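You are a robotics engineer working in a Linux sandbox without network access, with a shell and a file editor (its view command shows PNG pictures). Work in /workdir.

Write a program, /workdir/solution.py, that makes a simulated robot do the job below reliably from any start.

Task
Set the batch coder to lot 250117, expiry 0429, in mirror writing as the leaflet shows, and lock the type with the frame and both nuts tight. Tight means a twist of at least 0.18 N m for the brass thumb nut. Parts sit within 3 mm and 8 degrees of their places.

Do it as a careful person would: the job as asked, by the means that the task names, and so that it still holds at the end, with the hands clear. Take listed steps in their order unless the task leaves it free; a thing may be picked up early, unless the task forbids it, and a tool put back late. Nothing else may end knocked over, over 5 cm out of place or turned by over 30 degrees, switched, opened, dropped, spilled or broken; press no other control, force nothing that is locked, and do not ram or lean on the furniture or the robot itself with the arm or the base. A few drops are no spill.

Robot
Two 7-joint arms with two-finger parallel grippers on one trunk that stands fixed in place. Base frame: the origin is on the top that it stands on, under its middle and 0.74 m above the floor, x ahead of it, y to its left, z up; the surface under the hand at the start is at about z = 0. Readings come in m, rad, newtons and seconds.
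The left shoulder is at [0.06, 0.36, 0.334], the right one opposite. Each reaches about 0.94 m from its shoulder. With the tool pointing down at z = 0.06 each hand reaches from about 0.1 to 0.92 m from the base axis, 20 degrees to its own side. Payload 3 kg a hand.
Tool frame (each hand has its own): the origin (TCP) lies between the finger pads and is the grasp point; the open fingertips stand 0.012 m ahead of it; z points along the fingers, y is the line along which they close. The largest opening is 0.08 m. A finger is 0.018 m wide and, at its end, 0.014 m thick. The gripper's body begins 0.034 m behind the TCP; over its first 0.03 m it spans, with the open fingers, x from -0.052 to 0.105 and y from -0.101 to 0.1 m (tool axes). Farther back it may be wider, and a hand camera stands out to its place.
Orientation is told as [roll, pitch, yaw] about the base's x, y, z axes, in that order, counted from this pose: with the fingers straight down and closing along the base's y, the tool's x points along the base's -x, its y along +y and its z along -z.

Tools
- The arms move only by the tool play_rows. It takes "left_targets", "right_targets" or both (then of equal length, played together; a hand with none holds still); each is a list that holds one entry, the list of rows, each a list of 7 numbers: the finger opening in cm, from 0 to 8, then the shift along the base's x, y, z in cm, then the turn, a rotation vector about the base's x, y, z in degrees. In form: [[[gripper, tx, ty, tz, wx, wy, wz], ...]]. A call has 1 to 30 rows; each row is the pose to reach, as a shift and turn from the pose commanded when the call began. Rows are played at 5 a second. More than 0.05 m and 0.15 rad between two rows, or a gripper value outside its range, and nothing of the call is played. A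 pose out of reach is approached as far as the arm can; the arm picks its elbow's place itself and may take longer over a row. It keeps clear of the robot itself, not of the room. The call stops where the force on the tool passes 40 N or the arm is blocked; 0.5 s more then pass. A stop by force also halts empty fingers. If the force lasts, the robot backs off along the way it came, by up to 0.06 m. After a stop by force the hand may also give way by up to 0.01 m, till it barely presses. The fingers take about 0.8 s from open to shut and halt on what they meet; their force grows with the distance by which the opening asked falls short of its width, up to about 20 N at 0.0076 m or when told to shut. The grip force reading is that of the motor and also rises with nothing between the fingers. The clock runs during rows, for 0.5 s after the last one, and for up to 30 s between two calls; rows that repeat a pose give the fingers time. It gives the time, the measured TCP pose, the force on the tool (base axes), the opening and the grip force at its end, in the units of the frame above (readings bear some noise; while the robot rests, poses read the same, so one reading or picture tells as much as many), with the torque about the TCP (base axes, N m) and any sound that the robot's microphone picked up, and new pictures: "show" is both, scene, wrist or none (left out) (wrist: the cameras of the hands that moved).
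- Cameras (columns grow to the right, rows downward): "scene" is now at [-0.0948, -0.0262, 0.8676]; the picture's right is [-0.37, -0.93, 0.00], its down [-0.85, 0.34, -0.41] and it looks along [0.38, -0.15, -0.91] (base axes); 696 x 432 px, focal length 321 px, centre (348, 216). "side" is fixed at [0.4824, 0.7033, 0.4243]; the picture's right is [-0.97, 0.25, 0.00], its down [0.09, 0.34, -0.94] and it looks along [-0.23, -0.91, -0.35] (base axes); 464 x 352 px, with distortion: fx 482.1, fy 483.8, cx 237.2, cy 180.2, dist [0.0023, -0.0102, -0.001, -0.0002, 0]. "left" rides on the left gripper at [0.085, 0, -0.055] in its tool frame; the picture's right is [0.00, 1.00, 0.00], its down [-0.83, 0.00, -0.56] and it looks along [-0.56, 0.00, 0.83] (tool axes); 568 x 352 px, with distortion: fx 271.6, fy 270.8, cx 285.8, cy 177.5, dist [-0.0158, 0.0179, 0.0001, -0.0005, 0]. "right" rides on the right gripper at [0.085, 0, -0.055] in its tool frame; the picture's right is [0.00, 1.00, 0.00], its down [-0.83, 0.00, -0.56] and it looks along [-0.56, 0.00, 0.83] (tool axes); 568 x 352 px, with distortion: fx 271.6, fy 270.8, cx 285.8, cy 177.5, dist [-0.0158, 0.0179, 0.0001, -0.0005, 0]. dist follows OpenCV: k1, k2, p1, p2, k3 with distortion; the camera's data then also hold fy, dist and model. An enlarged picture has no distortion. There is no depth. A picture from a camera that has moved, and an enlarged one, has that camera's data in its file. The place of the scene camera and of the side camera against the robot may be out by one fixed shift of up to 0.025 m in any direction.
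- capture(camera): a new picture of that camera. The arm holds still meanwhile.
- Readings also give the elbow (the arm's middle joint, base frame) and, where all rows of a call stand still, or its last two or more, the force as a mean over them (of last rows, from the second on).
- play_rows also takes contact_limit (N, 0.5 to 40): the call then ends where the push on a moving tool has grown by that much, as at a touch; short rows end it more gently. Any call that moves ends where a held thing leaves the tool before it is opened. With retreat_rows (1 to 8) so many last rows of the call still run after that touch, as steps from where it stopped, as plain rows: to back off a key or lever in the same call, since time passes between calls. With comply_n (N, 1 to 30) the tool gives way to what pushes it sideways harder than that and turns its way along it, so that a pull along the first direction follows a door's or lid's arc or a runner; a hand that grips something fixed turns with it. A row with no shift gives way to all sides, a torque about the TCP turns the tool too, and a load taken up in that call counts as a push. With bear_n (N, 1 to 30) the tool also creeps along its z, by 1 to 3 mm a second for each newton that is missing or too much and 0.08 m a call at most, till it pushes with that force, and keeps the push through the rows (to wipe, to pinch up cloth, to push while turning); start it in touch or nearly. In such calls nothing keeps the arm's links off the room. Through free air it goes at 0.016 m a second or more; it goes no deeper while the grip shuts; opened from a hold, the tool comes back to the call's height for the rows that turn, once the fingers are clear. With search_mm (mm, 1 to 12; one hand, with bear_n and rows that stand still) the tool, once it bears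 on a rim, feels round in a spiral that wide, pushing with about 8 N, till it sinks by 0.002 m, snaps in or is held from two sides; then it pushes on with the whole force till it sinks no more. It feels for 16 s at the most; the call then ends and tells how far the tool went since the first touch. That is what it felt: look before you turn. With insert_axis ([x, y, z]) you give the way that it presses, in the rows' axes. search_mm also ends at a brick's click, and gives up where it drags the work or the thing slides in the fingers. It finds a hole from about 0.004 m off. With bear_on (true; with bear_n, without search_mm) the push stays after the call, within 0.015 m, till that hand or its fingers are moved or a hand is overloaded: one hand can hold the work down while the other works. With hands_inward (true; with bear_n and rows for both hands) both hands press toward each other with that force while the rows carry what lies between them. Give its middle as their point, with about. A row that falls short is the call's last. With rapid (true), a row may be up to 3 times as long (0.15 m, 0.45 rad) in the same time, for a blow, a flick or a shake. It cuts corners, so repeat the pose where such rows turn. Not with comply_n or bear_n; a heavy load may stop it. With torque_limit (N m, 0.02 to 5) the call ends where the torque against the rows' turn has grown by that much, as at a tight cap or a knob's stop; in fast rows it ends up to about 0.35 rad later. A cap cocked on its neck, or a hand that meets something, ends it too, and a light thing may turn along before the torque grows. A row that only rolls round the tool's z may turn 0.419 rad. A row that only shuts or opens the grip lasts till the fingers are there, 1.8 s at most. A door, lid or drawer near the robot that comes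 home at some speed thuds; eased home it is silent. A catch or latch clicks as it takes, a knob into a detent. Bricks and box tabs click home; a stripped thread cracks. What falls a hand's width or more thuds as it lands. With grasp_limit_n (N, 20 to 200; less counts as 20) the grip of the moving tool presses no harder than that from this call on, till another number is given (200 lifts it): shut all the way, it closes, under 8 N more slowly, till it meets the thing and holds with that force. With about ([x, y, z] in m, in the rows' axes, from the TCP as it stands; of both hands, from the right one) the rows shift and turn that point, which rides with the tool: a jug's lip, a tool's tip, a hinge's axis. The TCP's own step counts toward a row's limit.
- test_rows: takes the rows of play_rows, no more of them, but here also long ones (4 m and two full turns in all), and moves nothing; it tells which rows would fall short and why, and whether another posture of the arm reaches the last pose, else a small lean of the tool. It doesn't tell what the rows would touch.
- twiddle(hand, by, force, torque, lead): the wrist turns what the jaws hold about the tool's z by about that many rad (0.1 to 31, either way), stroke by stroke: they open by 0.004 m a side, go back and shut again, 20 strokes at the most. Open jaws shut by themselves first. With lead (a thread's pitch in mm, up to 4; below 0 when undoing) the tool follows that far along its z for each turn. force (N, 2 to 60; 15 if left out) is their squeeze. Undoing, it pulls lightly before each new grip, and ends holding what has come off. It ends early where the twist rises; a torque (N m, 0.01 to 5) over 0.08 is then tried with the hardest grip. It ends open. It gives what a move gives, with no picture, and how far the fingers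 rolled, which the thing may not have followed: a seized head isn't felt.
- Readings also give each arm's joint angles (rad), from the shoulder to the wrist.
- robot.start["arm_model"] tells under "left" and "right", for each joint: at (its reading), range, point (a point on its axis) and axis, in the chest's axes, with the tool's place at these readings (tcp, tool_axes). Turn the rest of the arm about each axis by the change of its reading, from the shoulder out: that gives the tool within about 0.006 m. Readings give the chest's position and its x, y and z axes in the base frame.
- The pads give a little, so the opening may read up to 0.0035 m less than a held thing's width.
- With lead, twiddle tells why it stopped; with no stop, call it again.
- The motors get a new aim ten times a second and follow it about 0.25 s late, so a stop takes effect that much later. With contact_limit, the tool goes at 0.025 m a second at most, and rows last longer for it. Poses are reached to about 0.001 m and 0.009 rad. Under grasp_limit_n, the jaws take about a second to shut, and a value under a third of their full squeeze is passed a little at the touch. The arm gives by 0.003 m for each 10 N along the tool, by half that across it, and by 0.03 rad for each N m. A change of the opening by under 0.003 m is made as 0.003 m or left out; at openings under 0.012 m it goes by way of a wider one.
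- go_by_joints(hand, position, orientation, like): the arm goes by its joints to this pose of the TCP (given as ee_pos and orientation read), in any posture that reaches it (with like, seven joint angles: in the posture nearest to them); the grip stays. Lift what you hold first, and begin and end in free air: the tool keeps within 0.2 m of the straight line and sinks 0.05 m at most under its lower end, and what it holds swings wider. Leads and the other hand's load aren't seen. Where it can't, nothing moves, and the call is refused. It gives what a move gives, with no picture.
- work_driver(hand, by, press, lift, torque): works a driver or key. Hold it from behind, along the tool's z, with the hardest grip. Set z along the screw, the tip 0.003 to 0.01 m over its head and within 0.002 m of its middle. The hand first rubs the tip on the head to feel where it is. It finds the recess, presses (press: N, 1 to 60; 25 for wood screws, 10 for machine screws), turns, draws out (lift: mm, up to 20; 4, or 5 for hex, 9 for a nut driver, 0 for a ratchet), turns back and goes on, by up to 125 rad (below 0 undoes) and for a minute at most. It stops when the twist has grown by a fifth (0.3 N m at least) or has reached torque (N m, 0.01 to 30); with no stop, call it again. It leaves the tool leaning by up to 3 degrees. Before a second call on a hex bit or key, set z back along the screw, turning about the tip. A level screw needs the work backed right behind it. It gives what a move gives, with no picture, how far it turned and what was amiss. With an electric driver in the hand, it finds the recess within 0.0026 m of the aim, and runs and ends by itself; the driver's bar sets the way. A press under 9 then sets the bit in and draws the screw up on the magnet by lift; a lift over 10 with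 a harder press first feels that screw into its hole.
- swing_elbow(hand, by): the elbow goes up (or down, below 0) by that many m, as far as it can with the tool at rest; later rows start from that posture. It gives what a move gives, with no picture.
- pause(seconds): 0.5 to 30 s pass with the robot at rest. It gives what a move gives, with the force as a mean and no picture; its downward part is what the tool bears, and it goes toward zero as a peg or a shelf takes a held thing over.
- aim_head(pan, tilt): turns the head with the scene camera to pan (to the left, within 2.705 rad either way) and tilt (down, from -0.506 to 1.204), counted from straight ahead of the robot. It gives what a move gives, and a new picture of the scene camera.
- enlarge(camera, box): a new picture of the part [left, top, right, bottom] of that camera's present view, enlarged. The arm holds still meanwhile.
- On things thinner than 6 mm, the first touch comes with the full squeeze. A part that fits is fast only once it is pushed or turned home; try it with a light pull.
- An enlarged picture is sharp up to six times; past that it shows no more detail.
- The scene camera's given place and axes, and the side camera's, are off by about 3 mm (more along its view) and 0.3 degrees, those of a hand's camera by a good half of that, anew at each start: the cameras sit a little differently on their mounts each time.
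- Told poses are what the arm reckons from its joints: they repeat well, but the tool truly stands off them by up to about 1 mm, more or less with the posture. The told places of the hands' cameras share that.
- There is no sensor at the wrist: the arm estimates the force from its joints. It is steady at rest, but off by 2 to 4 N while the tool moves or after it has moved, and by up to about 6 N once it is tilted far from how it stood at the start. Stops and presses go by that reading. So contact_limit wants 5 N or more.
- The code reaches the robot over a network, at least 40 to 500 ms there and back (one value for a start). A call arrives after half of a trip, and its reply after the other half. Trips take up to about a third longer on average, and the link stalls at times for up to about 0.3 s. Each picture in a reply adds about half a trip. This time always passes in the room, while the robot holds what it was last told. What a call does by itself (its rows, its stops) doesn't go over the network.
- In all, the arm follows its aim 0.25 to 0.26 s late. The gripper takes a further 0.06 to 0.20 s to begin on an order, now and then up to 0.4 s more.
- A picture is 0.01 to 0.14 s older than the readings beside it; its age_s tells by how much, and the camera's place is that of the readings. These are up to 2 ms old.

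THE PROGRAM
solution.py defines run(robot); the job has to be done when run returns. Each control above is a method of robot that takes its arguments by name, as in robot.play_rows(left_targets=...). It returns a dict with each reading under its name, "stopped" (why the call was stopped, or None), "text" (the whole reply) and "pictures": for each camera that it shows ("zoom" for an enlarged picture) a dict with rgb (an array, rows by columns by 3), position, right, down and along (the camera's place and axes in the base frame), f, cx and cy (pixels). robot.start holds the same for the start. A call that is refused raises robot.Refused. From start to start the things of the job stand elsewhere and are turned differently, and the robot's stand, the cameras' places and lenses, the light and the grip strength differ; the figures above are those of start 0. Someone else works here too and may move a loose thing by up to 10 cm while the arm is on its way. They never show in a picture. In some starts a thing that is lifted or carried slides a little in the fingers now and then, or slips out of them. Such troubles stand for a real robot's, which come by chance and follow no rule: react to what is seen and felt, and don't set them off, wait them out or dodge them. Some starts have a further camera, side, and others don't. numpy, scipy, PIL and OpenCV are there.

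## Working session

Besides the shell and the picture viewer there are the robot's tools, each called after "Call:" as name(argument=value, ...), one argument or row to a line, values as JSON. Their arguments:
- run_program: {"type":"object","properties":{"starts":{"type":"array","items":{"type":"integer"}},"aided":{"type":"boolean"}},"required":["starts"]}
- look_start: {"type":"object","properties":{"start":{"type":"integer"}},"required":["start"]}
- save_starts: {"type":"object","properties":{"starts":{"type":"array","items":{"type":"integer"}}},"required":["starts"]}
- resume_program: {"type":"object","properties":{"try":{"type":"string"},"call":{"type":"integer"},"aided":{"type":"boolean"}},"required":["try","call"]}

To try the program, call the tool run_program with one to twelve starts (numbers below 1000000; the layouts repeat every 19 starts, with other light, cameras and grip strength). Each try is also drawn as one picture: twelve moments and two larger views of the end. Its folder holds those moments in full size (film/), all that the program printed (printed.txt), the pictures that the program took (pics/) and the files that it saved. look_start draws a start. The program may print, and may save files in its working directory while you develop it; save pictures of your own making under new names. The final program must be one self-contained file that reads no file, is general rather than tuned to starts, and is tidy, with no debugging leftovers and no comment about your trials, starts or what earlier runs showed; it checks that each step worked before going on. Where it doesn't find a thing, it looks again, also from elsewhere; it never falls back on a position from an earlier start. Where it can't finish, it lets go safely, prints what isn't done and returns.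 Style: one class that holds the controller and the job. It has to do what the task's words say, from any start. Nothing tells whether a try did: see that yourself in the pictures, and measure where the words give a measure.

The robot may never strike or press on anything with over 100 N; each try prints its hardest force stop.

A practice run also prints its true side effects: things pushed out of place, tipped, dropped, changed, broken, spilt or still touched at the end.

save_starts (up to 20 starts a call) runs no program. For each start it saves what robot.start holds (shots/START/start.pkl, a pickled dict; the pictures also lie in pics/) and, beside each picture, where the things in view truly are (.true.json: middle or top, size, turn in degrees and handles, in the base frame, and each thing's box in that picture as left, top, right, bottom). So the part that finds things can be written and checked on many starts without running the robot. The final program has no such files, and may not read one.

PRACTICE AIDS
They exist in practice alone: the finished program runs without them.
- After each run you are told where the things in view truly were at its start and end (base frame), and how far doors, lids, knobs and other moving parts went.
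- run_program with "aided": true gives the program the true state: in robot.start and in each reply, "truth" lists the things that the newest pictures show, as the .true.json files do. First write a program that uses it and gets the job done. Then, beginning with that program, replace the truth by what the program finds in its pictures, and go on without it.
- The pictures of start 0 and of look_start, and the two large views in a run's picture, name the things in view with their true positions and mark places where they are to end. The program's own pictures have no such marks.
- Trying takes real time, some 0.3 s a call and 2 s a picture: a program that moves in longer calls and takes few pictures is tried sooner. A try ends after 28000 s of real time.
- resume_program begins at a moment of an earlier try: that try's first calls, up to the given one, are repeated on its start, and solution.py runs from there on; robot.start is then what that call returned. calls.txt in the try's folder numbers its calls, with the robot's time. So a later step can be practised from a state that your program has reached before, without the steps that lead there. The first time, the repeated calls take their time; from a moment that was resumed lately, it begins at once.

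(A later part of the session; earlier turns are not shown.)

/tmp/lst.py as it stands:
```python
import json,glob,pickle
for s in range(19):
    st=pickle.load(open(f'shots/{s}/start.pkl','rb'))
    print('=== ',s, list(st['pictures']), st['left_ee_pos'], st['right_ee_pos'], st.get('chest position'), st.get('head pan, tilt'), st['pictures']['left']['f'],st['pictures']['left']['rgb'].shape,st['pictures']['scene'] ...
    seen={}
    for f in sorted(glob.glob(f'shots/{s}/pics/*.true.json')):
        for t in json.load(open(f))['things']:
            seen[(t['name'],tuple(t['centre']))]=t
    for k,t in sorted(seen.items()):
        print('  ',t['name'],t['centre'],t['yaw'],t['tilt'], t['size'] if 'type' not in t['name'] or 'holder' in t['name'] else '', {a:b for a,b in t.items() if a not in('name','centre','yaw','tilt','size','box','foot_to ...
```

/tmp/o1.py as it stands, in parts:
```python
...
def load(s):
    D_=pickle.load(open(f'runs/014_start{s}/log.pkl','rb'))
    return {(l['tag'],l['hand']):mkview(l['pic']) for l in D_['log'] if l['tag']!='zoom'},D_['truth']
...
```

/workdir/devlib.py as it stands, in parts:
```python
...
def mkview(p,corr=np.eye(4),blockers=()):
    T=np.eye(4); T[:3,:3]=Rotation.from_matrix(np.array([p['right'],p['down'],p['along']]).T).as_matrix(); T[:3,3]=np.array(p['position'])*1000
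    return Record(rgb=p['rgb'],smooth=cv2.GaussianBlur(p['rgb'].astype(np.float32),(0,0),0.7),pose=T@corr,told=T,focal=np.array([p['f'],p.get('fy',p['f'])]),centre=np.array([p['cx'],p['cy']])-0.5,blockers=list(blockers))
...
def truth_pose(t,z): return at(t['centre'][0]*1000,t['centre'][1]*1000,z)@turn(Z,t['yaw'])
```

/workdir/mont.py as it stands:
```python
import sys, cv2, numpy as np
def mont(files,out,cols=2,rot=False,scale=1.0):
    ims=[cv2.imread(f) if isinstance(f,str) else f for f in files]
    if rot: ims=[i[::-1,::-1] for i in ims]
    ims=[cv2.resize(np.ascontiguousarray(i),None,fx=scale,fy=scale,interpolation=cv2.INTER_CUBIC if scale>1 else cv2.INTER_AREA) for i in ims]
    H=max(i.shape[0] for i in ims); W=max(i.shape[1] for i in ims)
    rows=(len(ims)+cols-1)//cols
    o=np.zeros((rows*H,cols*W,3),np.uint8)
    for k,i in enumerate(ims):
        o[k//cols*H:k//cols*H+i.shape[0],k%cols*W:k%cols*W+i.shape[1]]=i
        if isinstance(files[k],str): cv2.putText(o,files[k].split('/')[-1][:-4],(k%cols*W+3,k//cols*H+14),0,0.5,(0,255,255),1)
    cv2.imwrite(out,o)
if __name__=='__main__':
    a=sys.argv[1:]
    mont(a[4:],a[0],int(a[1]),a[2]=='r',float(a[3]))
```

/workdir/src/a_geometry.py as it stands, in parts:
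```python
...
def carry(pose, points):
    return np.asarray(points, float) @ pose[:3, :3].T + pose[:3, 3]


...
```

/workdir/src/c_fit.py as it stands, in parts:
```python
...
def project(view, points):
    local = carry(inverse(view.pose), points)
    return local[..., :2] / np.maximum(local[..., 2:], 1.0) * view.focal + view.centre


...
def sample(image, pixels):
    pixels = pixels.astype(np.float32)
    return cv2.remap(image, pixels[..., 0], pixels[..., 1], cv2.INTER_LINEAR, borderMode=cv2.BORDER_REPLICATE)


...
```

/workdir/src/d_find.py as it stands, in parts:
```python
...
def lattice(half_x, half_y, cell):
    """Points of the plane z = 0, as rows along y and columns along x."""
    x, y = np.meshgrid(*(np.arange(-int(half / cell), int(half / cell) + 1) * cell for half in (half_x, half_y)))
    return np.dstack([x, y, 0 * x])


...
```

View /workdir/start0/pics/000_scene.png

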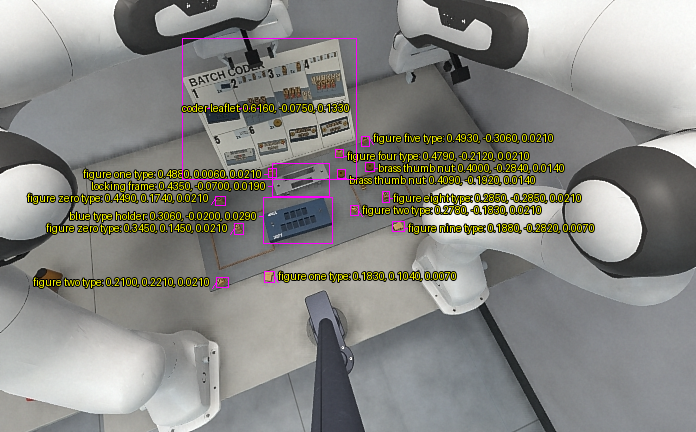

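```bash
cd /workdir && cat runs/012_start14/solution.py; echo ------; cat runs/013_start14/solution.py; echo -----; tail -25 runs/013_start14/log.txt | cut -c1-260
```

```text
import sys; sys.path.insert(0,'/workdir')
from devlib import *
def run(robot):
    d=D(robot); h='left'; d.g[h]=0
    H=at(320,-20,32)@turn(Z,-90)
    d.corr[h]=at(-1.55,-.78,-2.2)@turn([.07,-.05,0])
    setb=[b for k in (0,1,7,6,5) for b in posed(H@POCKETS[k].pose,TYPE_BOXES,1)]
    held=at(1.6,.4,6)@FINGERS_DOWN
    F=H@at(-.3,-.6,5.2); N=d.pose(h)@held
    def look():
        nonlocal F,N
        v=d.zoom(h,carry(N,[[25,30,0],[25,-30,0],[-25,30,-30],[-25,-30,-30]]))
        N,q=fit([v],NUT,level(N),[1,1,1,.2,.2,.1]); F,q2=fit([v],FRAME,F,[1,1,.3,.2,.2,.5],blockers=setb+posed(N,NUT.boxes,3)+posed(H,STUDS,1))
        e=six(inverse(F@at(-69,0,0))@N); d.p('  look err',e,'F',six(inverse(H)@F),round(q,2),round(q2,2),d.show(v,[(NUT,N),(FRAME,F)],setb))
        d.p('     ',[(t['centre'],t['yaw'],t['tilt']) for t in d.truth if 'nut' in t['name'] and t['centre'][2]>.03 or 'holder' in t['name']])
        return e
    look()
    for i in range(44):
        d.rel(h,g=0,grasp_limit_n=50,tag='shut')
        P=d.pose(h)
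        d.rel(h,(0,0,-.2),w=(0,0,-88),wstep=11,torque_limit=0.25,tag='TURN %d'%i)
        stop=d.st['stopped']
        if stop: look()
        d.rel(h,g=33,tag='open')
        d.move(h,at(*place(N))@turn(Z,-10)@inverse(held),wstep=8)
        if i%4==3: look()
        if stop and i>4: break
    look()
    d.save()
------
import sys; sys.path.insert(0,'/workdir')
from devlib import *
def run(robot):
    d=D(robot); h='left'; d.g[h]=0
    def tr():
        r=robot.capture(camera=h)
        d.p('     ',[(t['centre'],t['yaw'],t['tilt']) for t in r['truth'] if 'nut' in t['name'] and t['centre'][2]>.03 or 'holder' in t['name']])
    d.brief(h); tr()
    d.rel(h,g=0,grasp_limit_n=50,tag='shut')
    for i in range(22):
        d.rel(h,w=(0,0,-3),hold=2,tag='step %d'%i)
        if i%2: tr()
    d.rel(h,g=33); tr()
-----
step 7 466.2 left [323.5  55.   56.3] [ -0.23   0.57 -33.8 ] F [-4.0, -8.4, -0.1] T [-0.14, 0.03, 0.08] w 0.0248 33.0  
      [([0.322, -0.013, 0.029], -91.0, 0), ([0.323, 0.056, 0.043], -32.0, 0)]
step 8 467.4 left [323.6  54.8  56.3] [ -0.11   0.52 -36.73] F [-7.2, -10.0, -0.2] T [-0.01, -0.05, 0.04] w 0.0248 33.1  
step 9 468.6 left [323.4  55.   56.4] [  0.     0.29 -39.88] F [-1.7, -11.2, 1.0] T [-0.06, 0.39, 0.01] w 0.0245 32.7  
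      [([0.322, -0.013, 0.029], -91.0, 0), ([0.323, 0.056, 0.043], -32.0, 0)]
step 10 469.9 left [323.   55.3  56.4] [  0.     0.4  -43.09] F [-4.0, -9.8, -0.7] T [-0.08, 0.21, -0.05] w 0.0245 33.3  
step 11 471.0 left [323.1  55.2  56.4] [  0.     0.11 -45.89] F [-4.8, -8.3, -0.3] T [0.0, 0.17, 0.1] w 0.0245 32.6  
      [([0.322, -0.013, 0.029], -91.0, 0), ([0.323, 0.056, 0.043], -32.0, 0)]
step 12 472.3 left [322.8  55.4  56.5] [ -0.11   0.29 -48.53] F [-6.2, -7.4, -1.5] T [-0.07, 0.05, 0.12] w 0.0245 33.2  
step 13 473.6 left [322.8  55.3  56.6] [  0.     0.23 -51.51] F [-6.3, -8.9, -0.7] T [0.09, -0.08, 0.16] w 0.0245 33.5  
      [([0.322, -0.013, 0.029], -91.0, 0), ([0.323, 0.056, 0.043], -32.0, 0)]
step 14 474.9 left [322.8  55.4  56.5] [  0.     0.17 -54.49] F [-4.6, -8.3, -1.3] T [-0.17, 0.16, 0.26] w 0.0245 33.0  
step 15 476.1 left [322.6  55.6  56.5] [ -0.06   0.29 -57.81] F [-6.5, -8.0, -1.8] T [0.04, -0.18, -0.01] w 0.0248 32.4  
      [([0.322, -0.013, 0.029], -91.0, 0), ([0.323, 0.056, 0.043], -33.0, 0)]
step 16 477.3 left [322.4  56.3  56.2] [ -0.11   0.4  -60.79] F [-7.1, -5.2, 0.5] T [-0.18, 0.12, 0.05] w 0.0248 33.0  
step 17 478.5 left [322.5  56.3  56.3] [ -0.11   0.23 -63.83] F [-6.2, -7.4, -0.8] T [-0.11, 0.1, -0.02] w 0.0248 33.2  
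      [([0.322, -0.013, 0.029], -91.0, 0), ([0.323, 0.056, 0.043], -33.0, 0)]
step 18 479.7 left [322.5  56.3  56.3] [ -0.11   0.29 -67.09] F [-5.1, -7.1, -1.0] T [-0.25, 0.33, 0.04] w 0.0248 32.2  
step 19 480.9 left [322.6  56.3  56.3] [ -0.23   0.17 -70.02] F [-7.5, -3.6, -0.2] T [-0.18, 0.06, -0.17] w 0.0245 33.5  
      [([0.322, -0.013, 0.029], -91.0, 0), ([0.323, 0.056, 0.043], -33.0, 0)]
step 20 482.2 left [322.6  56.6  56.3] [  0.     0.23 -72.59] F [-7.1, -5.1, -0.8] T [-0.07, 0.13, -0.14] w 0.0245 32.5  
step 21 483.3 left [322.7  56.9  56.7] [  0.11   0.52 -75.97] F [-7.9, -5.2, 0.5] T [-0.01, 0.0, -0.09] w 0.0245 33.1  
      [([0.322, -0.013, 0.029], -91.0, 0), ([0.323, 0.056, 0.043], -33.0, 0)]
rel 484.8 left [322.7  56.9  56.6] [  0.11   0.52 -76.09] F [-0.5, -0.3, -1.0] T [-0.03, 0.05, -0.12] w 0.0331 0.1  
      [([0.322, -0.013, 0.029], -91.0, 0), ([0.323, 0.056, 0.043], -33.0, 0)]
```

```bash
cd /workdir && cat runs/008_start14/solution.py | head -90; echo -----; grep -i -m6 'search\|bear' runs/008_start14/log.txt | cut -c1-420; python3 /tmp/lst.py | grep -v 'leaflet' | awk '/===/{print $1,$2} /holder|frame/{print}' | cut -c1-120
```

```text
import sys; sys.path.insert(0,'/workdir')
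from devlib import *
def run(robot):
    d=D(robot); h='left'
    H=at(320,-20,32)@turn(Z,-90)
    d.corr[h]=at(-1.55,-.78,-2.2)@turn([.07,-.05,0])
    setb=[b for k in (0,1,7,6,5) for b in posed(H@POCKETS[k].pose,TYPE_BOXES,1)]
    F=at(435,-20,21)@turn(Z,-90)
    d.move(h,hand_pose((380,0,140),0),g=80)
    G=hand_pose((0,0,TIP-5.5),0); d.move(h,at(0,0,70)@F@G)
    v=d.cap(h); Ff,q=fit([v],FRAME,F,[3,3,1,.5,.5,2]); d.p('frame',six(inverse(F)@Ff),q,d.show(v,[(FRAME,Ff)])); F=level(Ff); F[2,3]=21
    d.move(h,at(0,0,12)@F@G); d.move(h,F@G,contact_limit=8); d.show(d.cap(h),[]); d.rel(h,g=0,grasp_limit_n=50); d.rel(h,(0,0,60)); held=inverse(G)
    d.move(h,H@at(0,0,30)@inverse(held))
    def look():
        nonlocal H,held
        P=d.pose(h)@held; v=d.zoom(h,carry(P,[[83,29,0],[83,-29,0],[-83,29,0],[-83,-29,0]]))
        Pf,q=fit([v],FRAME,P,[2,1,2,1,2,1],blockers=setb); Hf,q2=fit([v],HOLDER,H,[1,1,1,.3,.3,.5],blockers=setb+posed(Pf,FRAME.boxes,1)+posed(H,STUDS,1))
        e=six(inverse(Hf)@Pf); d.p('  look err',e,'held',six(inverse(P)@Pf),'H',six(inverse(H)@Hf),round(q,2),round(q2,2),d.show(v,[(FRAME,Pf),(HOLDER,Hf)],setb))
        H=Hf; held=inverse(d.pose(h))@Pf; return e
    look(); d.move(h,H@at(0,0,25)@inverse(held)); look()
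    d.rel(h,bear_n=8,search_mm=3,hold=2); look()
    d.rel(h,g=70); look(); d.rel(h,(0,0,60)); d.show(d.cap(h),[])
    N=at(396,150,19)@turn(Z,-90); G=hand_pose((0,0,TIP-7),0)
    d.move(h,at(0,0,60)@N@G,g=40); v=d.zoom(h,corners(posed(N,NUT.boxes,8)[0])); Nf,q=fit([v],NUT,N,[3,3,2,1,1,.1]); d.p('nut',six(inverse(N)@Nf),q,d.show(v,[(NUT,Nf)]))
    N=level(Nf); N[2,3]=19; d.move(h,at(0,0,12)@N@G); d.move(h,N@G,contact_limit=8); d.rel(h,g=0,grasp_limit_n=30); d.rel(h,(0,0,70)); held=inverse(G)
    d.move(h,H@at(-69,0,45)@inverse(held))
    def look():
        nonlocal H,held
        P=d.pose(h)@held; v=d.zoom(h,carry(P,[[25,30,0],[25,-30,0],[-25,30,-30],[-25,-30,-30]]))
        Pf,q=fit([v],NUT,P,[2,1,2,1,2,.1]); Ff,q2=fit([v],FRAME,H@at(0,0,5.5),[1,1,1,.3,.3,.5],blockers=setb+posed(Pf,NUT.boxes,3)+posed(H,STUDS,1))
        e=six(inverse(H@at(-69,0,0))@Pf); d.p('  look err',e,'held',six(inverse(P)@Pf),'F',six(inverse(H)@Ff),round(q,2),round(q2,2),d.show(v,[(NUT,Pf),(FRAME,Ff)],setb))
        held=inverse(d.pose(h))@Pf; return e
    look(); d.move(h,H@at(-69,0,31)@inverse(held)); look()
    d.rel(h,(0,0,-6),step=2,contact_limit=6); look()
    pickle.dump((H,held,d.corr,setb),open('/workdir/state.pkl','wb'))
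    for i in range(3):
        d.rel(h,w=(0,0,40*(-1 if i else 1)),wstep=20,bear_n=5); look()
    d.save()
-----
rel 164.4 left [317.7 -19.4  53.3] [  0.4   -4.01 -91.9 ] F [1.1, -0.6, -0.1] T [0.29, 0.04, -0.02] w 0.0572 32.7 stopped in row 3 (left hand): it sank and bears again, or is held from two sides; the commanded pose is now the measured one ['the left tool went since the first touch: [-0.002, 0.0016, -0.0073]', 'stopped in row 3 (left hand): it sank and bears again, or is held from two sides; the commanded pose is now 
=== 0
   blue type holder [0.306, -0.02, 0.029] 87.0 0 [0.18, 0.084, 0.041] 
   locking frame [0.435, -0.07, 0.019] -90.0 0 [0.166, 0.058, 0.005] 
=== 1
   blue type holder [0.27, 0.08, 0.029] -90.0 0 [0.18, 0.084, 0.041] 
   locking frame [0.385, 0.08, 0.019] -90.0 0 [0.166, 0.058, 0.005] 
=== 2
   blue type holder [0.32, 0.08, 0.029] -90.0 0 [0.18, 0.084, 0.041] 
   locking frame [0.435, 0.08, 0.019] -90.0 0 [0.166, 0.058, 0.005] 
=== 3
   blue type holder [0.32, -0.07, 0.029] -90.0 0 [0.18, 0.084, 0.041] 
   locking frame [0.435, -0.07, 0.019] -90.0 0 [0.166, 0.058, 0.005] 
=== 4
   blue type holder [0.316, 0.001, 0.029] -91.0 0 [0.18, 0.084, 0.041] 
   locking frame [0.431, 0.0, 0.019] -91.0 0 [0.166, 0.058, 0.005] 
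=== 5
   blue type holder [0.317, -0.12, 0.029] -89.0 0 [0.18, 0.084, 0.041] 
   locking frame [0.432, -0.118, 0.019] -89.0 0 [0.166, 0.058, 0.005] 
=== 6
   blue type holder [0.32, 0.08, 0.029] -90.0 0 [0.18, 0.084, 0.041] 
   locking frame [0.435, 0.08, 0.019] -90.0 0 [0.166, 0.058, 0.005] 
=== 7
   blue type holder [0.31, 0.072, 0.029] -90.0 0 [0.18, 0.084, 0.041] 
   locking frame [0.425, 0.073, 0.019] -90.0 0 [0.166, 0.058, 0.005] 
=== 8
   blue type holder [0.32, 0.08, 0.029] -90.0 0 [0.18, 0.084, 0.041] 
   locking frame [0.435, 0.08, 0.019] -90.0 0 [0.166, 0.058, 0.005] 
=== 9
   blue type holder [0.32, -0.12, 0.029] -90.0 0 [0.18, 0.084, 0.041] 
   locking frame [0.435, -0.12, 0.019] -90.0 0 [0.166, 0.058, 0.005] 
=== 10
   blue type holder [0.32, -0.02, 0.029] -90.0 0 [0.18, 0.084, 0.041] 
   locking frame [0.435, -0.02, 0.019] -90.0 0 [0.166, 0.058, 0.005] 
=== 11
   blue type holder [0.32, -0.02, 0.029] -90.0 0 [0.18, 0.084, 0.041] 
   locking frame [0.435, -0.02, 0.019] -90.0 0 [0.166, 0.058, 0.005] 
=== 12
   blue type holder [0.308, 0.028, 0.029] -85.0 0 [0.18, 0.084, 0.041] 
   locking frame [0.435, -0.02, 0.019] -90.0 0 [0.166, 0.058, 0.005] 
=== 13
   blue type holder [0.308, 0.13, 0.029] -108.0 0 [0.18, 0.084, 0.041] 
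   locking frame [0.433, 0.103, 0.019] -90.0 0 [0.166, 0.058, 0.005] 
=== 14
   blue type holder [0.32, -0.02, 0.029] -90.0 0 [0.18, 0.084, 0.041] 
   locking frame [0.435, -0.02, 0.019] -90.0 0 [0.166, 0.058, 0.005] 
=== 15
   blue type holder [0.317, -0.048, 0.029] 98.0 0 [0.18, 0.084, 0.041] 
   locking frame [0.435, -0.02, 0.019] -90.0 0 [0.166, 0.058, 0.005] 
=== 16
   blue type holder [0.32, -0.07, 0.029] -90.0 0 [0.18, 0.084, 0.041] 
   locking frame [0.435, -0.07, 0.019] -90.0 0 [0.166, 0.058, 0.005] 
=== 17
   blue type holder [0.27, 0.03, 0.029] -90.0 0 [0.18, 0.084, 0.041] 
   locking frame [0.385, 0.03, 0.019] -90.0 0 [0.166, 0.058, 0.005] 
=== 18
   blue type holder [0.311, -0.059, 0.029] -92.0 0 [0.18, 0.084, 0.041] 
   locking frame [0.434, -0.011, 0.019] -91.0 0 [0.166, 0.058, 0.005] 
```

```bash
cd /workdir && cat runs/006_start14/solution.py; echo ----; cat runs/007_start14/solution.py | head -70; echo; python3 /tmp/lst.py | grep -v 'leaflet' | awk '/===/{print $1,$2} /figure|nut/{ if ($0 !~ / 0  *$/) print}' | cut -c1-120
```

```text
import sys; sys.path.insert(0,'/workdir')
from devlib import *
def run(robot):
    d=D(robot); T=robot.start['truth']
    get=lambda n:[t for t in T if n in t['name']]
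    H=truth_pose(get('holder')[0],34)
    d.move('right',hand_pose((400,-450,300))); h='left'
    d.move(h,hand_pose((400,200,250)))
    # calibration
    obs=[]
    for yaw in (90,0,-90):
        P=hand_pose(place(H)+[0,0,100],yaw)@at(10,0,0); d.move(h,P,hold=1)
        v=d.zoom(h,carry(H,[[-90,-42,0],[90,42,0],[90,-42,0],[-90,42,0]]))
        Hf,q=fit([v],HOLDER,H,[5,5,5,2,2,2],reaches=(5,4,3,2,1,.6,.4),blockers=posed(H,STUDS,1)); d.p('holder',six(inverse(H)@Hf),q,d.show(v,[(HOLDER,Hf)])); obs.append((v.pose,inverse(v.pose)@Hf))
    from scipy.optimize import least_squares
    mk=lambda x:at(*x[:3])@turn(x[3:6])
    def res(x):
        Hh=H@at(x[6],x[7],0)@turn(Z,x[8]); return np.concatenate([six(inverse(Hh)@c@mk(x)@o)/[.3,.3,.3,.15,.15,.1] for c,o in obs]+[x[:6]/[2,2,2,.2,.2,.2]])
    r=least_squares(res,np.zeros(9)); d.p('calib',r.x,r.fun); d.corr[h]=mk(r.x); H=H@at(r.x[6],r.x[7],0)@turn(Z,r.x[8])
    setb=[]
    for t,k,off in zip([get('zero')[0],get('one')[0],get('two')[0],get('zero')[1]],[2,3,8,6],[0,0,0,0]):
        P=truth_pose(t,8); yaw=wrap(t['yaw']); flip=0 if abs(yaw)<90 else 180
        G=hand_pose((0,0,TYPE_HIGH-8+TIP),flip)
        d.move(h,at(0,0,50)@d.pose(h)); d.move(h,at(0,0,60)@P@G,g=36)
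        v=d.zoom(h,corners(posed(P,TYPE_BOXES,6)[1])); Pf,q=fit([v],TYPE,P,[3,3,3,1,1,5]); d.p('type',six(inverse(P)@Pf),q,d.show(v,[(TYPE,Pf)]))
        P=level(Pf); P[2,3]=8
        d.move(h,at(0,0,12)@P@G); d.move(h,P@G,contact_limit=8); d.rel(h,g=0,grasp_limit_n=30)
        d.rel(h,(0,0,50)); held=inverse(G)
        v=d.zoom(h,corners(posed(d.pose(h)@held,TYPE_BOXES,6)[1])); Pf,q=fit([v],TYPE,d.pose(h)@held,[3,1,3,1,5,1]); d.p('held',six(inverse(d.pose(h)@held)@Pf),q,d.show(v,[(TYPE,Pf)]))
        held=inverse(d.pose(h))@Pf
        d.move(h,at(0,0,45)@H@POCKETS[k].pose@inverse(held))
        d.move(h,at(0,0,11)@H@POCKETS[k].pose@inverse(held),step=10)
        def look():
            nonlocal H,held
            P=d.pose(h)@held
            v=d.zoom(h,np.vstack([corners(posed(P,TYPE_BOXES,2)[1]),carry(H@POCKETS[k].pose,[[25,20,8],[-25,-20,8],[25,-20,8],[-25,20,8]])]))
            Pf,q=fit([v],TYPE,P,[2,1,2,1,3,1],blockers=setb+[posed(H,HOLDER.boxes)[0]]); Hf,q2=fit([v],HOLDER,H,[2,2,2,.5,.5,1],blockers=setb+posed(Pf,TYPE_BOXES,1)+posed(H,STUDS,1))
            e=six(inverse(Hf@POCKETS[k].pose)@Pf); d.p('  look err',e,'held',six(inverse(P)@Pf),'H',six(inverse(H)@Hf),round(q,2),round(q2,2),d.show(v,[(TYPE,Pf),(HOLDER,Hf)],setb))
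            H=Hf; held=inverse(d.pose(h))@Pf; return e
        for it in range(4):
            e=look()
            if max(abs(e[:2]))<0.25: break
            d.move(h,at(0,0,10)@H@POCKETS[k].pose@inverse(held))
        d.rel(h,(0,0,-e[2]-1),step=3,contact_limit=6); look()
        d.rel(h,g=d.st[h+'_width']*1000+3.5,hold=1); look()
        d.rel(h,(0,0,20),step=5)
        setb+=posed(H@POCKETS[k].pose,TYPE_BOXES,1)
        v=d.cap(h); d.show(v,[])
    d.save()
----
import sys; sys.path.insert(0,'/workdir')
from devlib import *
def run(robot):
    d=D(robot); T=robot.start['truth']
    get=lambda n:[t for t in T if n in t['name']]
    H=truth_pose(get('holder')[0],32)
    d.move('right',hand_pose((400,-450,300))); h='left'
    d.move(h,hand_pose((400,200,250)))
    obs=[]
    for yaw in (90,0,-90):
        P=hand_pose(place(H)+[0,0,100],yaw)@at(10,0,0); d.move(h,P)
        for i in range(3): d.st=robot.pause(seconds=0.5); d.brief(h,'  pause')
        v=d.zoom(h,carry(H,[[-90,-42,0],[90,42,0],[90,-42,0],[-90,42,0]])); d.p('mount',six(inverse(d.mount)@inverse(d.pose(h))@v.told))
        Hf,q=fit([v],HOLDER,H,[5,5,5,2,2,2],reaches=(5,4,3,2,1,.6,.4),blockers=posed(H,STUDS,1)); obs.append((v.pose,inverse(v.pose)@Hf))
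    from scipy.optimize import least_squares
    mk=lambda x:at(*x[:3])@turn(x[3:6])
    def res(x):
        Hh=H@at(x[6],x[7],0)@turn(Z,x[8]); return np.concatenate([six(inverse(Hh)@c@mk(x)@o)/[.3,.3,.3,.15,.15,.1] for c,o in obs]+[x[:6]/[2,2,2,.2,.2,.2]])
    r=least_squares(res,np.zeros(9)); d.p('calib',r.x); d.corr[h]=mk(r.x); H=H@at(r.x[6],r.x[7],0)@turn(Z,r.x[8])
    setb=[]
    for t,k,off in zip([get('zero')[0],get('one')[0],get('two')[0],get('zero')[1],get('nine')[0]],[0,1,7,6,5],[(1,0),(0,1),(-1,-1),(0.5,0.5),(1.5,0)]):
        P=truth_pose(t,8); yaw=wrap(t['yaw']); flip=0 if abs(yaw)<90 else 180
        G=hand_pose((0,0,TYPE_HIGH-8+TIP),flip)
        d.move(h,at(0,0,50)@d.pose(h)); d.move(h,at(0,0,60)@P@G,g=36)
        v=d.zoom(h,corners(posed(P,TYPE_BOXES,6)[1])); Pf,q=fit([v],TYPE,P,[3,3,3,1,1,5]); d.p('type',six(inverse(P)@Pf),q)
        P=level(Pf); P[2,3]=8
        d.move(h,at(0,0,12)@P@G); d.move(h,P@G,contact_limit=8); d.rel(h,g=0,grasp_limit_n=50)
        d.rel(h,(0,0,50)); held=inverse(G)
        d.move(h,at(0,0,45)@H@POCKETS[k].pose@inverse(held))
        d.move(h,at(0,0,13)@H@POCKETS[k].pose@inverse(held),step=10)
        def look():
            nonlocal H,held
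            P=d.pose(h)@held
            v=d.zoom(h,np.vstack([corners(posed(P,TYPE_BOXES,2)[1]),carry(H@POCKETS[k].pose,[[25,20,8],[-25,-20,8],[25,-20,8],[-25,20,8]])]))
            Pf,q=fit([v],TYPE,P,[2,1,2,.5,2,.5],blockers=setb+[posed(H,HOLDER.boxes)[0]]); Hf,q2=fit([v],HOLDER,H,[2,2,2,.5,.5,1],blockers=setb+posed(Pf,TYPE_BOXES,1)+posed(H,STUDS,1))
            e=six(inverse(Hf@POCKETS[k].pose)@Pf); d.p('  look err',e,'held',six(inverse(P)@Pf),'H',six(inverse(H)@Hf),round(q,2),round(q2,2),d.show(v,[(TYPE,Pf),(HOLDER,Hf)],setb))
            H=Hf; held=inverse(d.pose(h))@Pf; return e
        look(); d.move(h,H@POCKETS[k].pose@at(*off,9.5)@inverse(held)); look()
        d.rel(h,bear_n=8,search_mm=3,hold=2); look()
        d.rel(h,g=d.st[h+'_width']*1000+3.5)
        d.rel(h,(0,0,20),step=5)
        setb+=posed(H@POCKETS[k].pose,TYPE_BOXES,1)
    F=truth_pose(get('frame')[0],21)
    d.move(h,at(0,0,50)@d.pose(h),g=80)
    G=hand_pose((0,0,TIP-5.5),0); d.move(h,at(0,0,70)@F@G)
    v=d.cap(h); Ff,q=fit([v],FRAME,F,[3,3,1,.5,.5,2]); d.p('frame',six(inverse(F)@Ff),q,d.show(v,[(FRAME,Ff)])); F=level(Ff); F[2,3]=21
    d.move(h,at(0,0,12)@F@G); d.move(h,F@G,contact_limit=8); d.rel(h,g=0,grasp_limit_n=50); d.rel(h,(0,0,60)); held=inverse(G)
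    d.move(h,H@at(0,0,30)@inverse(held))
    def look():
        nonlocal H,held
        P=d.pose(h)@held; v=d.zoom(h,carry(P,[[83,29,0],[83,-29,0],[-83,29,0],[-83,-29,0]]))
        Pf,q=fit([v],FRAME,P,[2,1,2,1,2,1],blockers=setb); Hf,q2=fit([v],HOLDER,H,[1,1,1,.3,.3,.5],blockers=setb+posed(Pf,FRAME.boxes,1)+posed(H,STUDS,1))
        e=six(inverse(Hf)@Pf); d.p('  look err',e,'held',six(inverse(P)@Pf),'H',six(inverse(H)@Hf),round(q,2),round(q2,2),d.show(v,[(FRAME,Pf),(HOLDER,Hf)],setb))
        H=Hf; held=inverse(d.pose(h))@Pf; return e
    look(); d.move(h,H@at(0,0,25)@inverse(held)); look()
    d.rel(h,bear_n=8,search_mm=3,hold=2); look()
    d.rel(h,g=70); look(); d.rel(h,(0,0,60)); d.show(d.cap(h),[])
    N=truth_pose(get('nut')[0],19); G=hand_pose((0,0,TIP-7),0); N=at(*place(N))@turn(Z,-90)
    d.move(h,at(0,0,60)@N@G,g=40); v=d.zoom(h,corners(posed(N,NUT.boxes,8)[0])); Nf,q=fit([v],NUT,N,[3,3,2,1,1,.1]); d.p('nut',six(inverse(N)@Nf),q,d.show(v,[(NUT,Nf)]))
    N=level(Nf); N[2,3]=19; d.move(h,at(0,0,12)@N@G); d.move(h,N@G,contact_limit=8); d.rel(h,g=0,grasp_limit_n=30); d.rel(h,(0,0,70)); held=inverse(G)
    d.move(h,H@at(-69,0,45)@inverse(held))
    def look():
        nonlocal H,held
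        P=d.pose(h)@held; v=d.zoom(h,carry(P,[[25,30,0],[25,-30,0],[-25,30,-30],[-25,-30,-30]]))
        Pf,q=fit([v],NUT,P,[2,1,2,1,2,.1]); Ff,q2=fit([v],FRAME,H@at(0,0,5.5),[1,1,1,.3,.3,.5],blockers=setb+posed(Pf,NUT.boxes,3)+posed(H,STUDS,1))
        e=six(inverse(H@at(-69,0,0))@Pf); d.p('  look err',e,'held',six(inverse(P)@Pf),'F',six(inverse(H)@Ff),round(q,2),round(q2,2),d.show(v,[(NUT,Pf),(FRAME,Ff)],setb))
        held=inverse(d.pose(h))@Pf; return e
    look(); d.move(h,H@at(-69,0,31)@inverse(held)); look()
    d.rel(h,(0,0,-6),step=2,contact_limit=6); look()
    pickle.dump((H,held,d.corr,setb),open('/workdir/state.pkl','wb'))

=== 0
   brass thumb nut [0.4, -0.284, 0.014] 171.0 0 [0.026, 0.026, 0.011] 
   brass thumb nut [0.409, -0.192, 0.014] 134.0 0 [0.026, 0.026, 0.011] 
   figure nine type [0.188, -0.282, 0.007] 95.0 90  
   figure one type [0.183, 0.104, 0.007] -80.0 90  
=== 1
   brass thumb nut [0.359, 0.227, 0.014] 138.0 0 [0.026, 0.026, 0.011] 
   brass thumb nut [0.408, 0.193, 0.014] 86.0 0 [0.026, 0.026, 0.011] 
   figure five type [0.287, -0.269, 0.007] 41.0 90  
   figure one type [0.463, 0.235, 0.007] 177.0 90  
   figure zero type [0.464, 0.102, 0.007] 5.0 90  
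=== 2
   brass thumb nut [0.35, -0.13, 0.014] -95.0 0 [0.026, 0.026, 0.011] 
   brass thumb nut [0.411, 0.274, 0.014] -54.0 0 [0.026, 0.026, 0.011] 
   figure nine type [0.161, 0.067, 0.007] -24.0 90  
   figure two type [0.278, 0.434, 0.007] -139.0 90  
=== 3
   brass thumb nut [0.496, 0.082, 0.014] -84.0 0 [0.026, 0.026, 0.011] 
   brass thumb nut [0.497, -0.069, 0.014] -106.0 0 [0.026, 0.026, 0.011] 
=== 4
   brass thumb nut [0.429, -0.198, 0.014] 164.0 0 [0.026, 0.026, 0.011] 
   brass thumb nut [0.481, 0.19, 0.014] 73.0 0 [0.026, 0.026, 0.011] 
=== 5
   brass thumb nut [0.385, 0.022, 0.014] -104.0 7 [0.026, 0.026, 0.011] 
   brass thumb nut [0.451, 0.001, 0.014] -142.0 0 [0.026, 0.026, 0.011] 
=== 6
   brass thumb nut [0.455, -0.134, 0.014] -40.0 0 [0.026, 0.026, 0.011] 
   brass thumb nut [0.497, 0.141, 0.014] 162.0 0 [0.026, 0.026, 0.011] 
   figure zero type [0.514, 0.067, 0.007] 129.0 90  
=== 7
   brass thumb nut [0.421, -0.052, 0.014] -103.0 0 [0.026, 0.026, 0.011] 
   brass thumb nut [0.443, 0.244, 0.014] 158.0 0 [0.026, 0.026, 0.011] 
=== 8
   brass thumb nut [0.424, -0.05, 0.014] -77.0 0 [0.026, 0.026, 0.011] 
   brass thumb nut [0.463, 0.191, 0.014] 93.0 0 [0.026, 0.026, 0.011] 
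   figure one type [0.175, 0.156, 0.01] -86.0 98  
   figure seven type [0.264, -0.279, 0.007] 179.0 90  
=== 9
   brass thumb nut [0.368, 0.062, 0.014] 115.0 7 [0.026, 0.026, 0.011] 
   brass thumb nut [0.412, -0.3, 0.014] -166.0 0 [0.026, 0.026, 0.011] 
   figure four type [0.516, -0.169, 0.01] -88.0 98  
   figure nine type [0.187, -0.335, 0.007] -1.0 90  
   figure one type [0.29, 0.231, 0.007] -144.0 90  
=== 10
   brass thumb nut [0.421, -0.234, 0.014] 85.0 0 [0.026, 0.026, 0.011] 
   brass thumb nut [0.497, 0.051, 0.014] 135.0 0 [0.026, 0.026, 0.011] 
   figure two type [0.169, 0.185, 0.007] 154.0 90  
=== 11
   brass thumb nut [0.413, 0.105, 0.014] -128.0 0 [0.026, 0.026, 0.011] 
   brass thumb nut [0.494, -0.041, 0.014] 80.0 0 [0.026, 0.026, 0.011] 
=== 12
   brass thumb nut [0.4, 0.133, 0.014] -76.0 0 [0.026, 0.026, 0.011] 
   brass thumb nut [0.486, -0.135, 0.014] 155.0 0 [0.026, 0.026, 0.011] 
=== 13
   brass thumb nut [0.396, 0.284, 0.014] 47.0 0 [0.026, 0.026, 0.011] 
   brass thumb nut [0.48, -0.081, 0.014] 177.0 0 [0.026, 0.026, 0.011] 
=== 14
   brass thumb nut [0.396, 0.15, 0.014] -90.0 0 [0.026, 0.026, 0.011] 
   brass thumb nut [0.407, -0.141, 0.014] -170.0 0 [0.026, 0.026, 0.011] 
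=== 15
   brass thumb nut [0.342, 0.079, 0.014] -156.0 0 [0.026, 0.026, 0.011] 
   brass thumb nut [0.496, -0.029, 0.014] 159.0 0 [0.026, 0.026, 0.011] 
=== 16
   brass thumb nut [0.468, 0.111, 0.014] -5.0 0 [0.026, 0.026, 0.011] 
   brass thumb nut [0.472, -0.24, 0.014] -123.0 0 [0.026, 0.026, 0.011] 
   figure nine type [0.183, -0.191, 0.007] 102.0 90  
=== 17
   brass thumb nut [0.316, 0.202, 0.014] -96.0 6 [0.026, 0.026, 0.011] 
   brass thumb nut [0.449, -0.157, 0.014] -3.0 0 [0.026, 0.026, 0.011] 
   figure nine type [0.109, 0.072, 0.01] 92.0 98  
=== 18
   brass thumb nut [0.361, 0.101, 0.014] -165.0 0 [0.026, 0.026, 0.011] 
   brass thumb nut [0.363, 0.172, 0.014] -174.0 0 [0.026, 0.026, 0.011] 
```

```bash
cd /workdir && grep -v '^ ' runs/012_start14/log.txt | cut -c1-330 | tail -8; grep -h 'stopped' runs/00[5-9]_*/log.txt runs/01[01]_*/log.txt | sed 's/.*\] w [0-9.]* [0-9.]*//' | sed 's/[0-9.-]\+/N/g' | cut -c1-330 | sort | uniq -c | sort -rn | head -12
```

```text
shut 449.2 left [323.5  55.2  56.1] [-0.23 -0.11 -9.91] F [-2.6, -6.6, -0.4] T [-0.11, 0.11, -0.2] w 0.0245 33.5  
TURN 27 451.3 left [322.2  54.4  55.8] [ -0.11  -0.34 -97.69] F [-5.1, -10.7, -1.4] T [0.09, 0.35, -0.02] w 0.0245 32.7  
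open 452.7 left [322.2  54.3  55.8] [ -0.11  -0.34 -97.8 ] F [1.1, -1.2, -1.3] T [0.23, 0.34, -0.2] w 0.0331 0.2  
move 455.5 left [324.9  58.   56. ] [ 0.29  0.4  -9.8 ] F [-0.8, 0.7, -1.8] T [-0.01, 0.04, -0.08] w 0.0331 0.2  
shut 456.6 left [324.3  54.9  56.1] [ 0.17  0.4  -9.97] F [-1.0, -7.8, -1.2] T [-0.13, 0.05, -0.02] w 0.0245 32.9  
TURN 28 457.6 left [324.   54.6  56.1] [  0.     0.52 -22.57] F [-0.1, 1.7, -0.6] T [-0.12, 0.23, 0.0] w 0.0245 33.0 stopped in row 3 (left hand): the torque grew by the amount asked; the commanded pose is now the measured one ['stopped in row 3 (left hand): the torque grew by the amount asked; the commanded pose is now the meas
open 458.7 left [324.   54.5  56.1] [  0.     0.52 -23.09] F [0.5, 1.3, -1.4] T [-0.08, 0.28, -0.05] w 0.0335 0.1  
move 459.7 left [323.6  55.7  54.8] [ 0.   -0.17 -9.57] F [1.0, 0.9, -1.4] T [0.02, 0.37, -0.07] w 0.0335 0.1  
     12  stopped in row N (left hand): the force on the tool changed by as much as was asked; the commanded pose now lies on the row's line, as far along as the tool got ["stopped in row N (left hand): the force on the tool changed by as much as was asked; the commanded pose now lies on the row's line, as far along as the tool got"]
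      7  stopped in row N (left hand): it sank and bears again, or is held from two sides; the commanded pose is now the measured one ['the left tool went since the first touch: [N, N, N]', 'stopped in row N (left hand): it sank and bears again, or is held from two sides; the commanded pose is now the measured one']
      3 {'stopped': None, 'text': "right hand would fall short: row N (row N: the arm would meet the robot's body; short by N m and N rad; no clear posture reaches the last pose from here)", 'right hand would fall short': "row N (row N: the arm would meet the robot's body; short by N m and N rad; no clear posture reaches the last pose f
      2 {'stopped': None, 'text': 'left hand would fall short: row N, N (row N: joint N at its end (N is at the shoulder); short by N m and N rad; another posture of the arm reaches the last pose)', 'left hand would fall short': 'row N, N (row N: joint N at its end (N is at the shoulder); short by N m and N rad; another posture of the a
      2 {'stopped': None, 'text': 'every row is in reach', 'every row is in reach': '', 'pictures': {}}
      2  the twist at the wrist rose to the torque asked for ['fingers rolled: N', 'strokes: N', 'stopped: the twist at the wrist rose to the torque asked for']
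      1 {'stopped': None, 'text': 'left hand would fall short: row N (row N: the arm would meet the other arm; short by N m and N rad; no clear posture reaches the last pose from here)', 'left hand would fall short': 'row N (row N: the arm would meet the other arm; short by N m and N rad; no clear posture reaches the last pose from here
      1  stopped in row N (left hand): the force on the tool passed its limit at N N (the readings are from after the stop); the commanded pose is now the measured one ['the left tool went since the first touch: [N, N, N]', 'stops so far: N, the hardest at N N', 'stopped in row N (left hand): the force on the tool passed its limit at N 
      1  stopped in row N (left hand): the force on the tool passed its limit at N N (the readings are from after the stop); the commanded pose is now the measured one ['stops so far: N, the hardest at N N', 'stopped in row N (left hand): the force on the tool passed its limit at N N (the readings are from after the stop); the commanded
```

```bash
cd /workdir && cat > /tmp/t3.py <<'E'
import sys; sys.path.insert(0,'/workdir')
from devlib import *
from mont import mont
ims=[]
for s in (9,13):
    D_=pickle.load(open(f'runs/014_start{s}/log.pkl','rb')); T=D_['truth']
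    W=[mkview(l['pic']) for l in D_['log'] if l['tag']!='zoom']
    F=truth_pose([t for t in T if 'frame' in t['name']][0],16)
    for v in W[:2]:
        im=sample(v.rgb,project(v,carry(F,lattice(110,60,0.5))))[:,:,::-1].copy()
        for x in range(-100,101,20): cv2.line(im,(220+2*x,0),(220+2*x,6),(0,0,255))
        for y in range(-60,61,20): cv2.line(im,(0,120+2*y),(6,120+2*y),(0,0,255))
        ims.append(im)
mont(ims,'v/rails.png',2)
for s in range(19):
    st=pickle.load(open(f'shots/{s}/start.pkl','rb')); print(s,st['left_ee_pos'],st['right_ee_pos'],st['left_orientation'],st['right_orientation'],st['pictures']['left']['rgb'].shape,round(st['pictures']['left']['f']),round(st['pictures']['right']['f']),st['chest position'])
print(st['arm_model']['left'])
E
python3 /tmp/t3.py; ls runs/008_start14/*.png
```

```text
0 [0.5581, -0.0428, 0.3631] [0.3925, -0.4037, 0.3463] [0.0, 0.0, 0.002] [0.0, 0.0, 0.002] (352, 568, 3) 272 272 [0.0001, 0.0, 0.3339]
1 [0.441, 0.5225, 0.3628] [0.5121, 0.0349, 0.2887] [0.0, 0.0, 0.0] [0.0, 0.0, 0.0] (352, 568, 3) 272 272 [-0.0001, -0.0, 0.3339]
2 [0.4169, 0.5081, 0.3617] [0.6213, 0.0682, 0.2753] [0.0, 0.002, -0.002] [0.0, 0.002, 0.0] (352, 568, 3) 272 272 [-0.0, 0.0001, 0.3341]
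3 [0.5085, 0.2337, 0.2546] [0.5018, -0.1905, 0.2944] [0.0, -0.002, -0.002] [0.0, 0.0, 0.0] (352, 568, 3) 272 272 [0.0, -0.0, 0.334]
4 [0.5296, 0.3127, 0.2828] [0.6593, -0.1854, 0.2945] [0.0, 0.0, 0.0] [0.0, 0.0, 0.0] (352, 568, 3) 272 272 [0.0001, -0.0001, 0.3338]
5 [0.6053, 0.2164, 0.3532] [0.5774, -0.2572, 0.3377] [0.0, 0.0, 0.002] [0.0, 0.0, 0.0] (352, 568, 3) 272 272 [0.0001, 0.0001, 0.334]
6 [0.5729, 0.3507, 0.2636] [0.6356, -0.0674, 0.2536] [0.0, 0.0, 0.001] [0.0, 0.0, 0.0] (352, 568, 3) 272 272 [0.0001, 0.0001, 0.3339]
7 [0.4788, 0.3308, 0.2709] [0.5362, -0.0377, 0.2788] [0.0, 0.0, 0.0] [0.0, 0.0, 0.0] (352, 568, 3) 272 272 [0.0, -0.0001, 0.3341]
8 [0.4917, 0.3368, 0.2645] [0.5591, -0.0769, 0.3302] [0.0, 0.0, 0.0] [0.0, 0.0, 0.001] (352, 568, 3) 272 272 [0.0001, 0.0, 0.3339]
9 [0.5549, 0.0704, 0.351] [0.5528, -0.3731, 0.3279] [0.002, 0.0, 0.0] [0.0, 0.0, 0.0] (352, 568, 3) 272 272 [0.0001, -0.0, 0.334]
10 [0.4897, 0.3146, 0.3347] [0.5514, -0.096, 0.3132] [0.0, 0.002, 0.0] [0.0, 0.0, 0.0] (352, 568, 3) 272 272 [-0.0, -0.0002, 0.334]
11 [0.5457, 0.4261, 0.2914] [0.667, -0.1727, 0.304] [0.0, 0.0, 0.0] [0.0, 0.0, 0.0] (352, 568, 3) 272 272 [-0.0001, 0.0001, 0.334]
12 [0.5091, 0.164, 0.3252] [0.5521, -0.2955, 0.3206] [0.0, 0.0, 0.0] [0.0, 0.002, 0.0] (352, 568, 3) 272 272 [0.0, 0.0001, 0.3338]
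13 [0.4559, 0.3221, 0.3247] [0.5574, -0.0495, 0.3442] [0.0, 0.0, 0.001] [0.0, 0.0, 0.002] (352, 568, 3) 272 272 [-0.0001, 0.0001, 0.3339]
14 [0.4809, 0.2559, 0.2976] [0.5326, -0.1723, 0.2778] [0.0, 0.0, 0.0] [0.0, 0.0, 0.0] (352, 568, 3) 272 272 [0.0001, 0.0001, 0.334]
15 [0.6052, 0.2766, 0.3504] [0.5584, -0.2204, 0.2901] [0.0, 0.0, 0.0] [0.0, 0.0, 0.0] (352, 568, 3) 272 272 [0.0, -0.0001, 0.3341]
16 [0.6033, 0.2084, 0.3548] [0.5665, -0.391, 0.3455] [0.002, 0.0, 0.002] [0.0, 0.0, 0.0] (352, 568, 3) 272 272 [0.0001, 0.0, 0.334]
17 [0.4439, 0.4897, 0.3624] [0.5269, 0.0787, 0.2708] [0.0, 0.0, 0.002] [0.002, 0.0, 0.002] (352, 568, 3) 272 272 [0.0001, 0.0001, 0.3341]
18 [0.4811, 0.2097, 0.3038] [0.5566, -0.3226, 0.271] [0.0, 0.0, 0.0] [0.0, 0.0, 0.002] (352, 568, 3) 272 272 [0.0003, -0.0001, 0.3339]
{'at': [0.01274, -0.28187, 0.31887, 2.44014, 0.10524, 0.97232, 0.26023], 'range': [[-2.86234, 2.86234], [-1.72788, 1.72788], [-2.86234, 2.86234], [0.10472, 3.03687], [-2.86234, 2.86234], [-0.57596, 3.12414], [-3.64774, 2.07694]], 'point': [[0.06, 0.36, 0.0], [0.06, 0.36, 0.0], [-0.0279, 0.3611, 0.3036], [0.0471, 0.3343, 0.3254], [0.3961, 0.2324, 0.1768], [0.3961, 0.2324, 0.1768], [0.4811, 0.2098, 0.0698]], 'axis': [[0.0, 0.0, -1.0], [0.0128, 0.9999, 0.0], [0.278, -0.0036, -0.9606], [0.3132, 0.9457, 0.0872], [-0.7984, 0.2125, 0.5634], [0.2575, 0.9663, 0.0004], [-0.0002, -0.0004, 1.0]], 'slides': [False, False, False, False, False, False, False], 'tcp': [0.4811, 0.2098, -0.0302], 'tool_axes': [[-1.0, 0.0003, -0.0002], [0.0003, 1.0, 0.0004], [0.0002, 0.0004, -1.0]]}
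runs/008_start14/d001.png
runs/008_start14/d002.png
runs/008_start14/d003.png
runs/008_start14/d004.png
runs/008_start14/d005.png
runs/008_start14/d006.png
runs/008_start14/d007.png
runs/008_start14/d008.png
runs/008_start14/d009.png
runs/008_start14/d010.png
runs/008_start14/d011.png
runs/008_start14/d012.png
runs/008_start14/d013.png
runs/008_start14/d014.png
runs/008_start14/film.png
```

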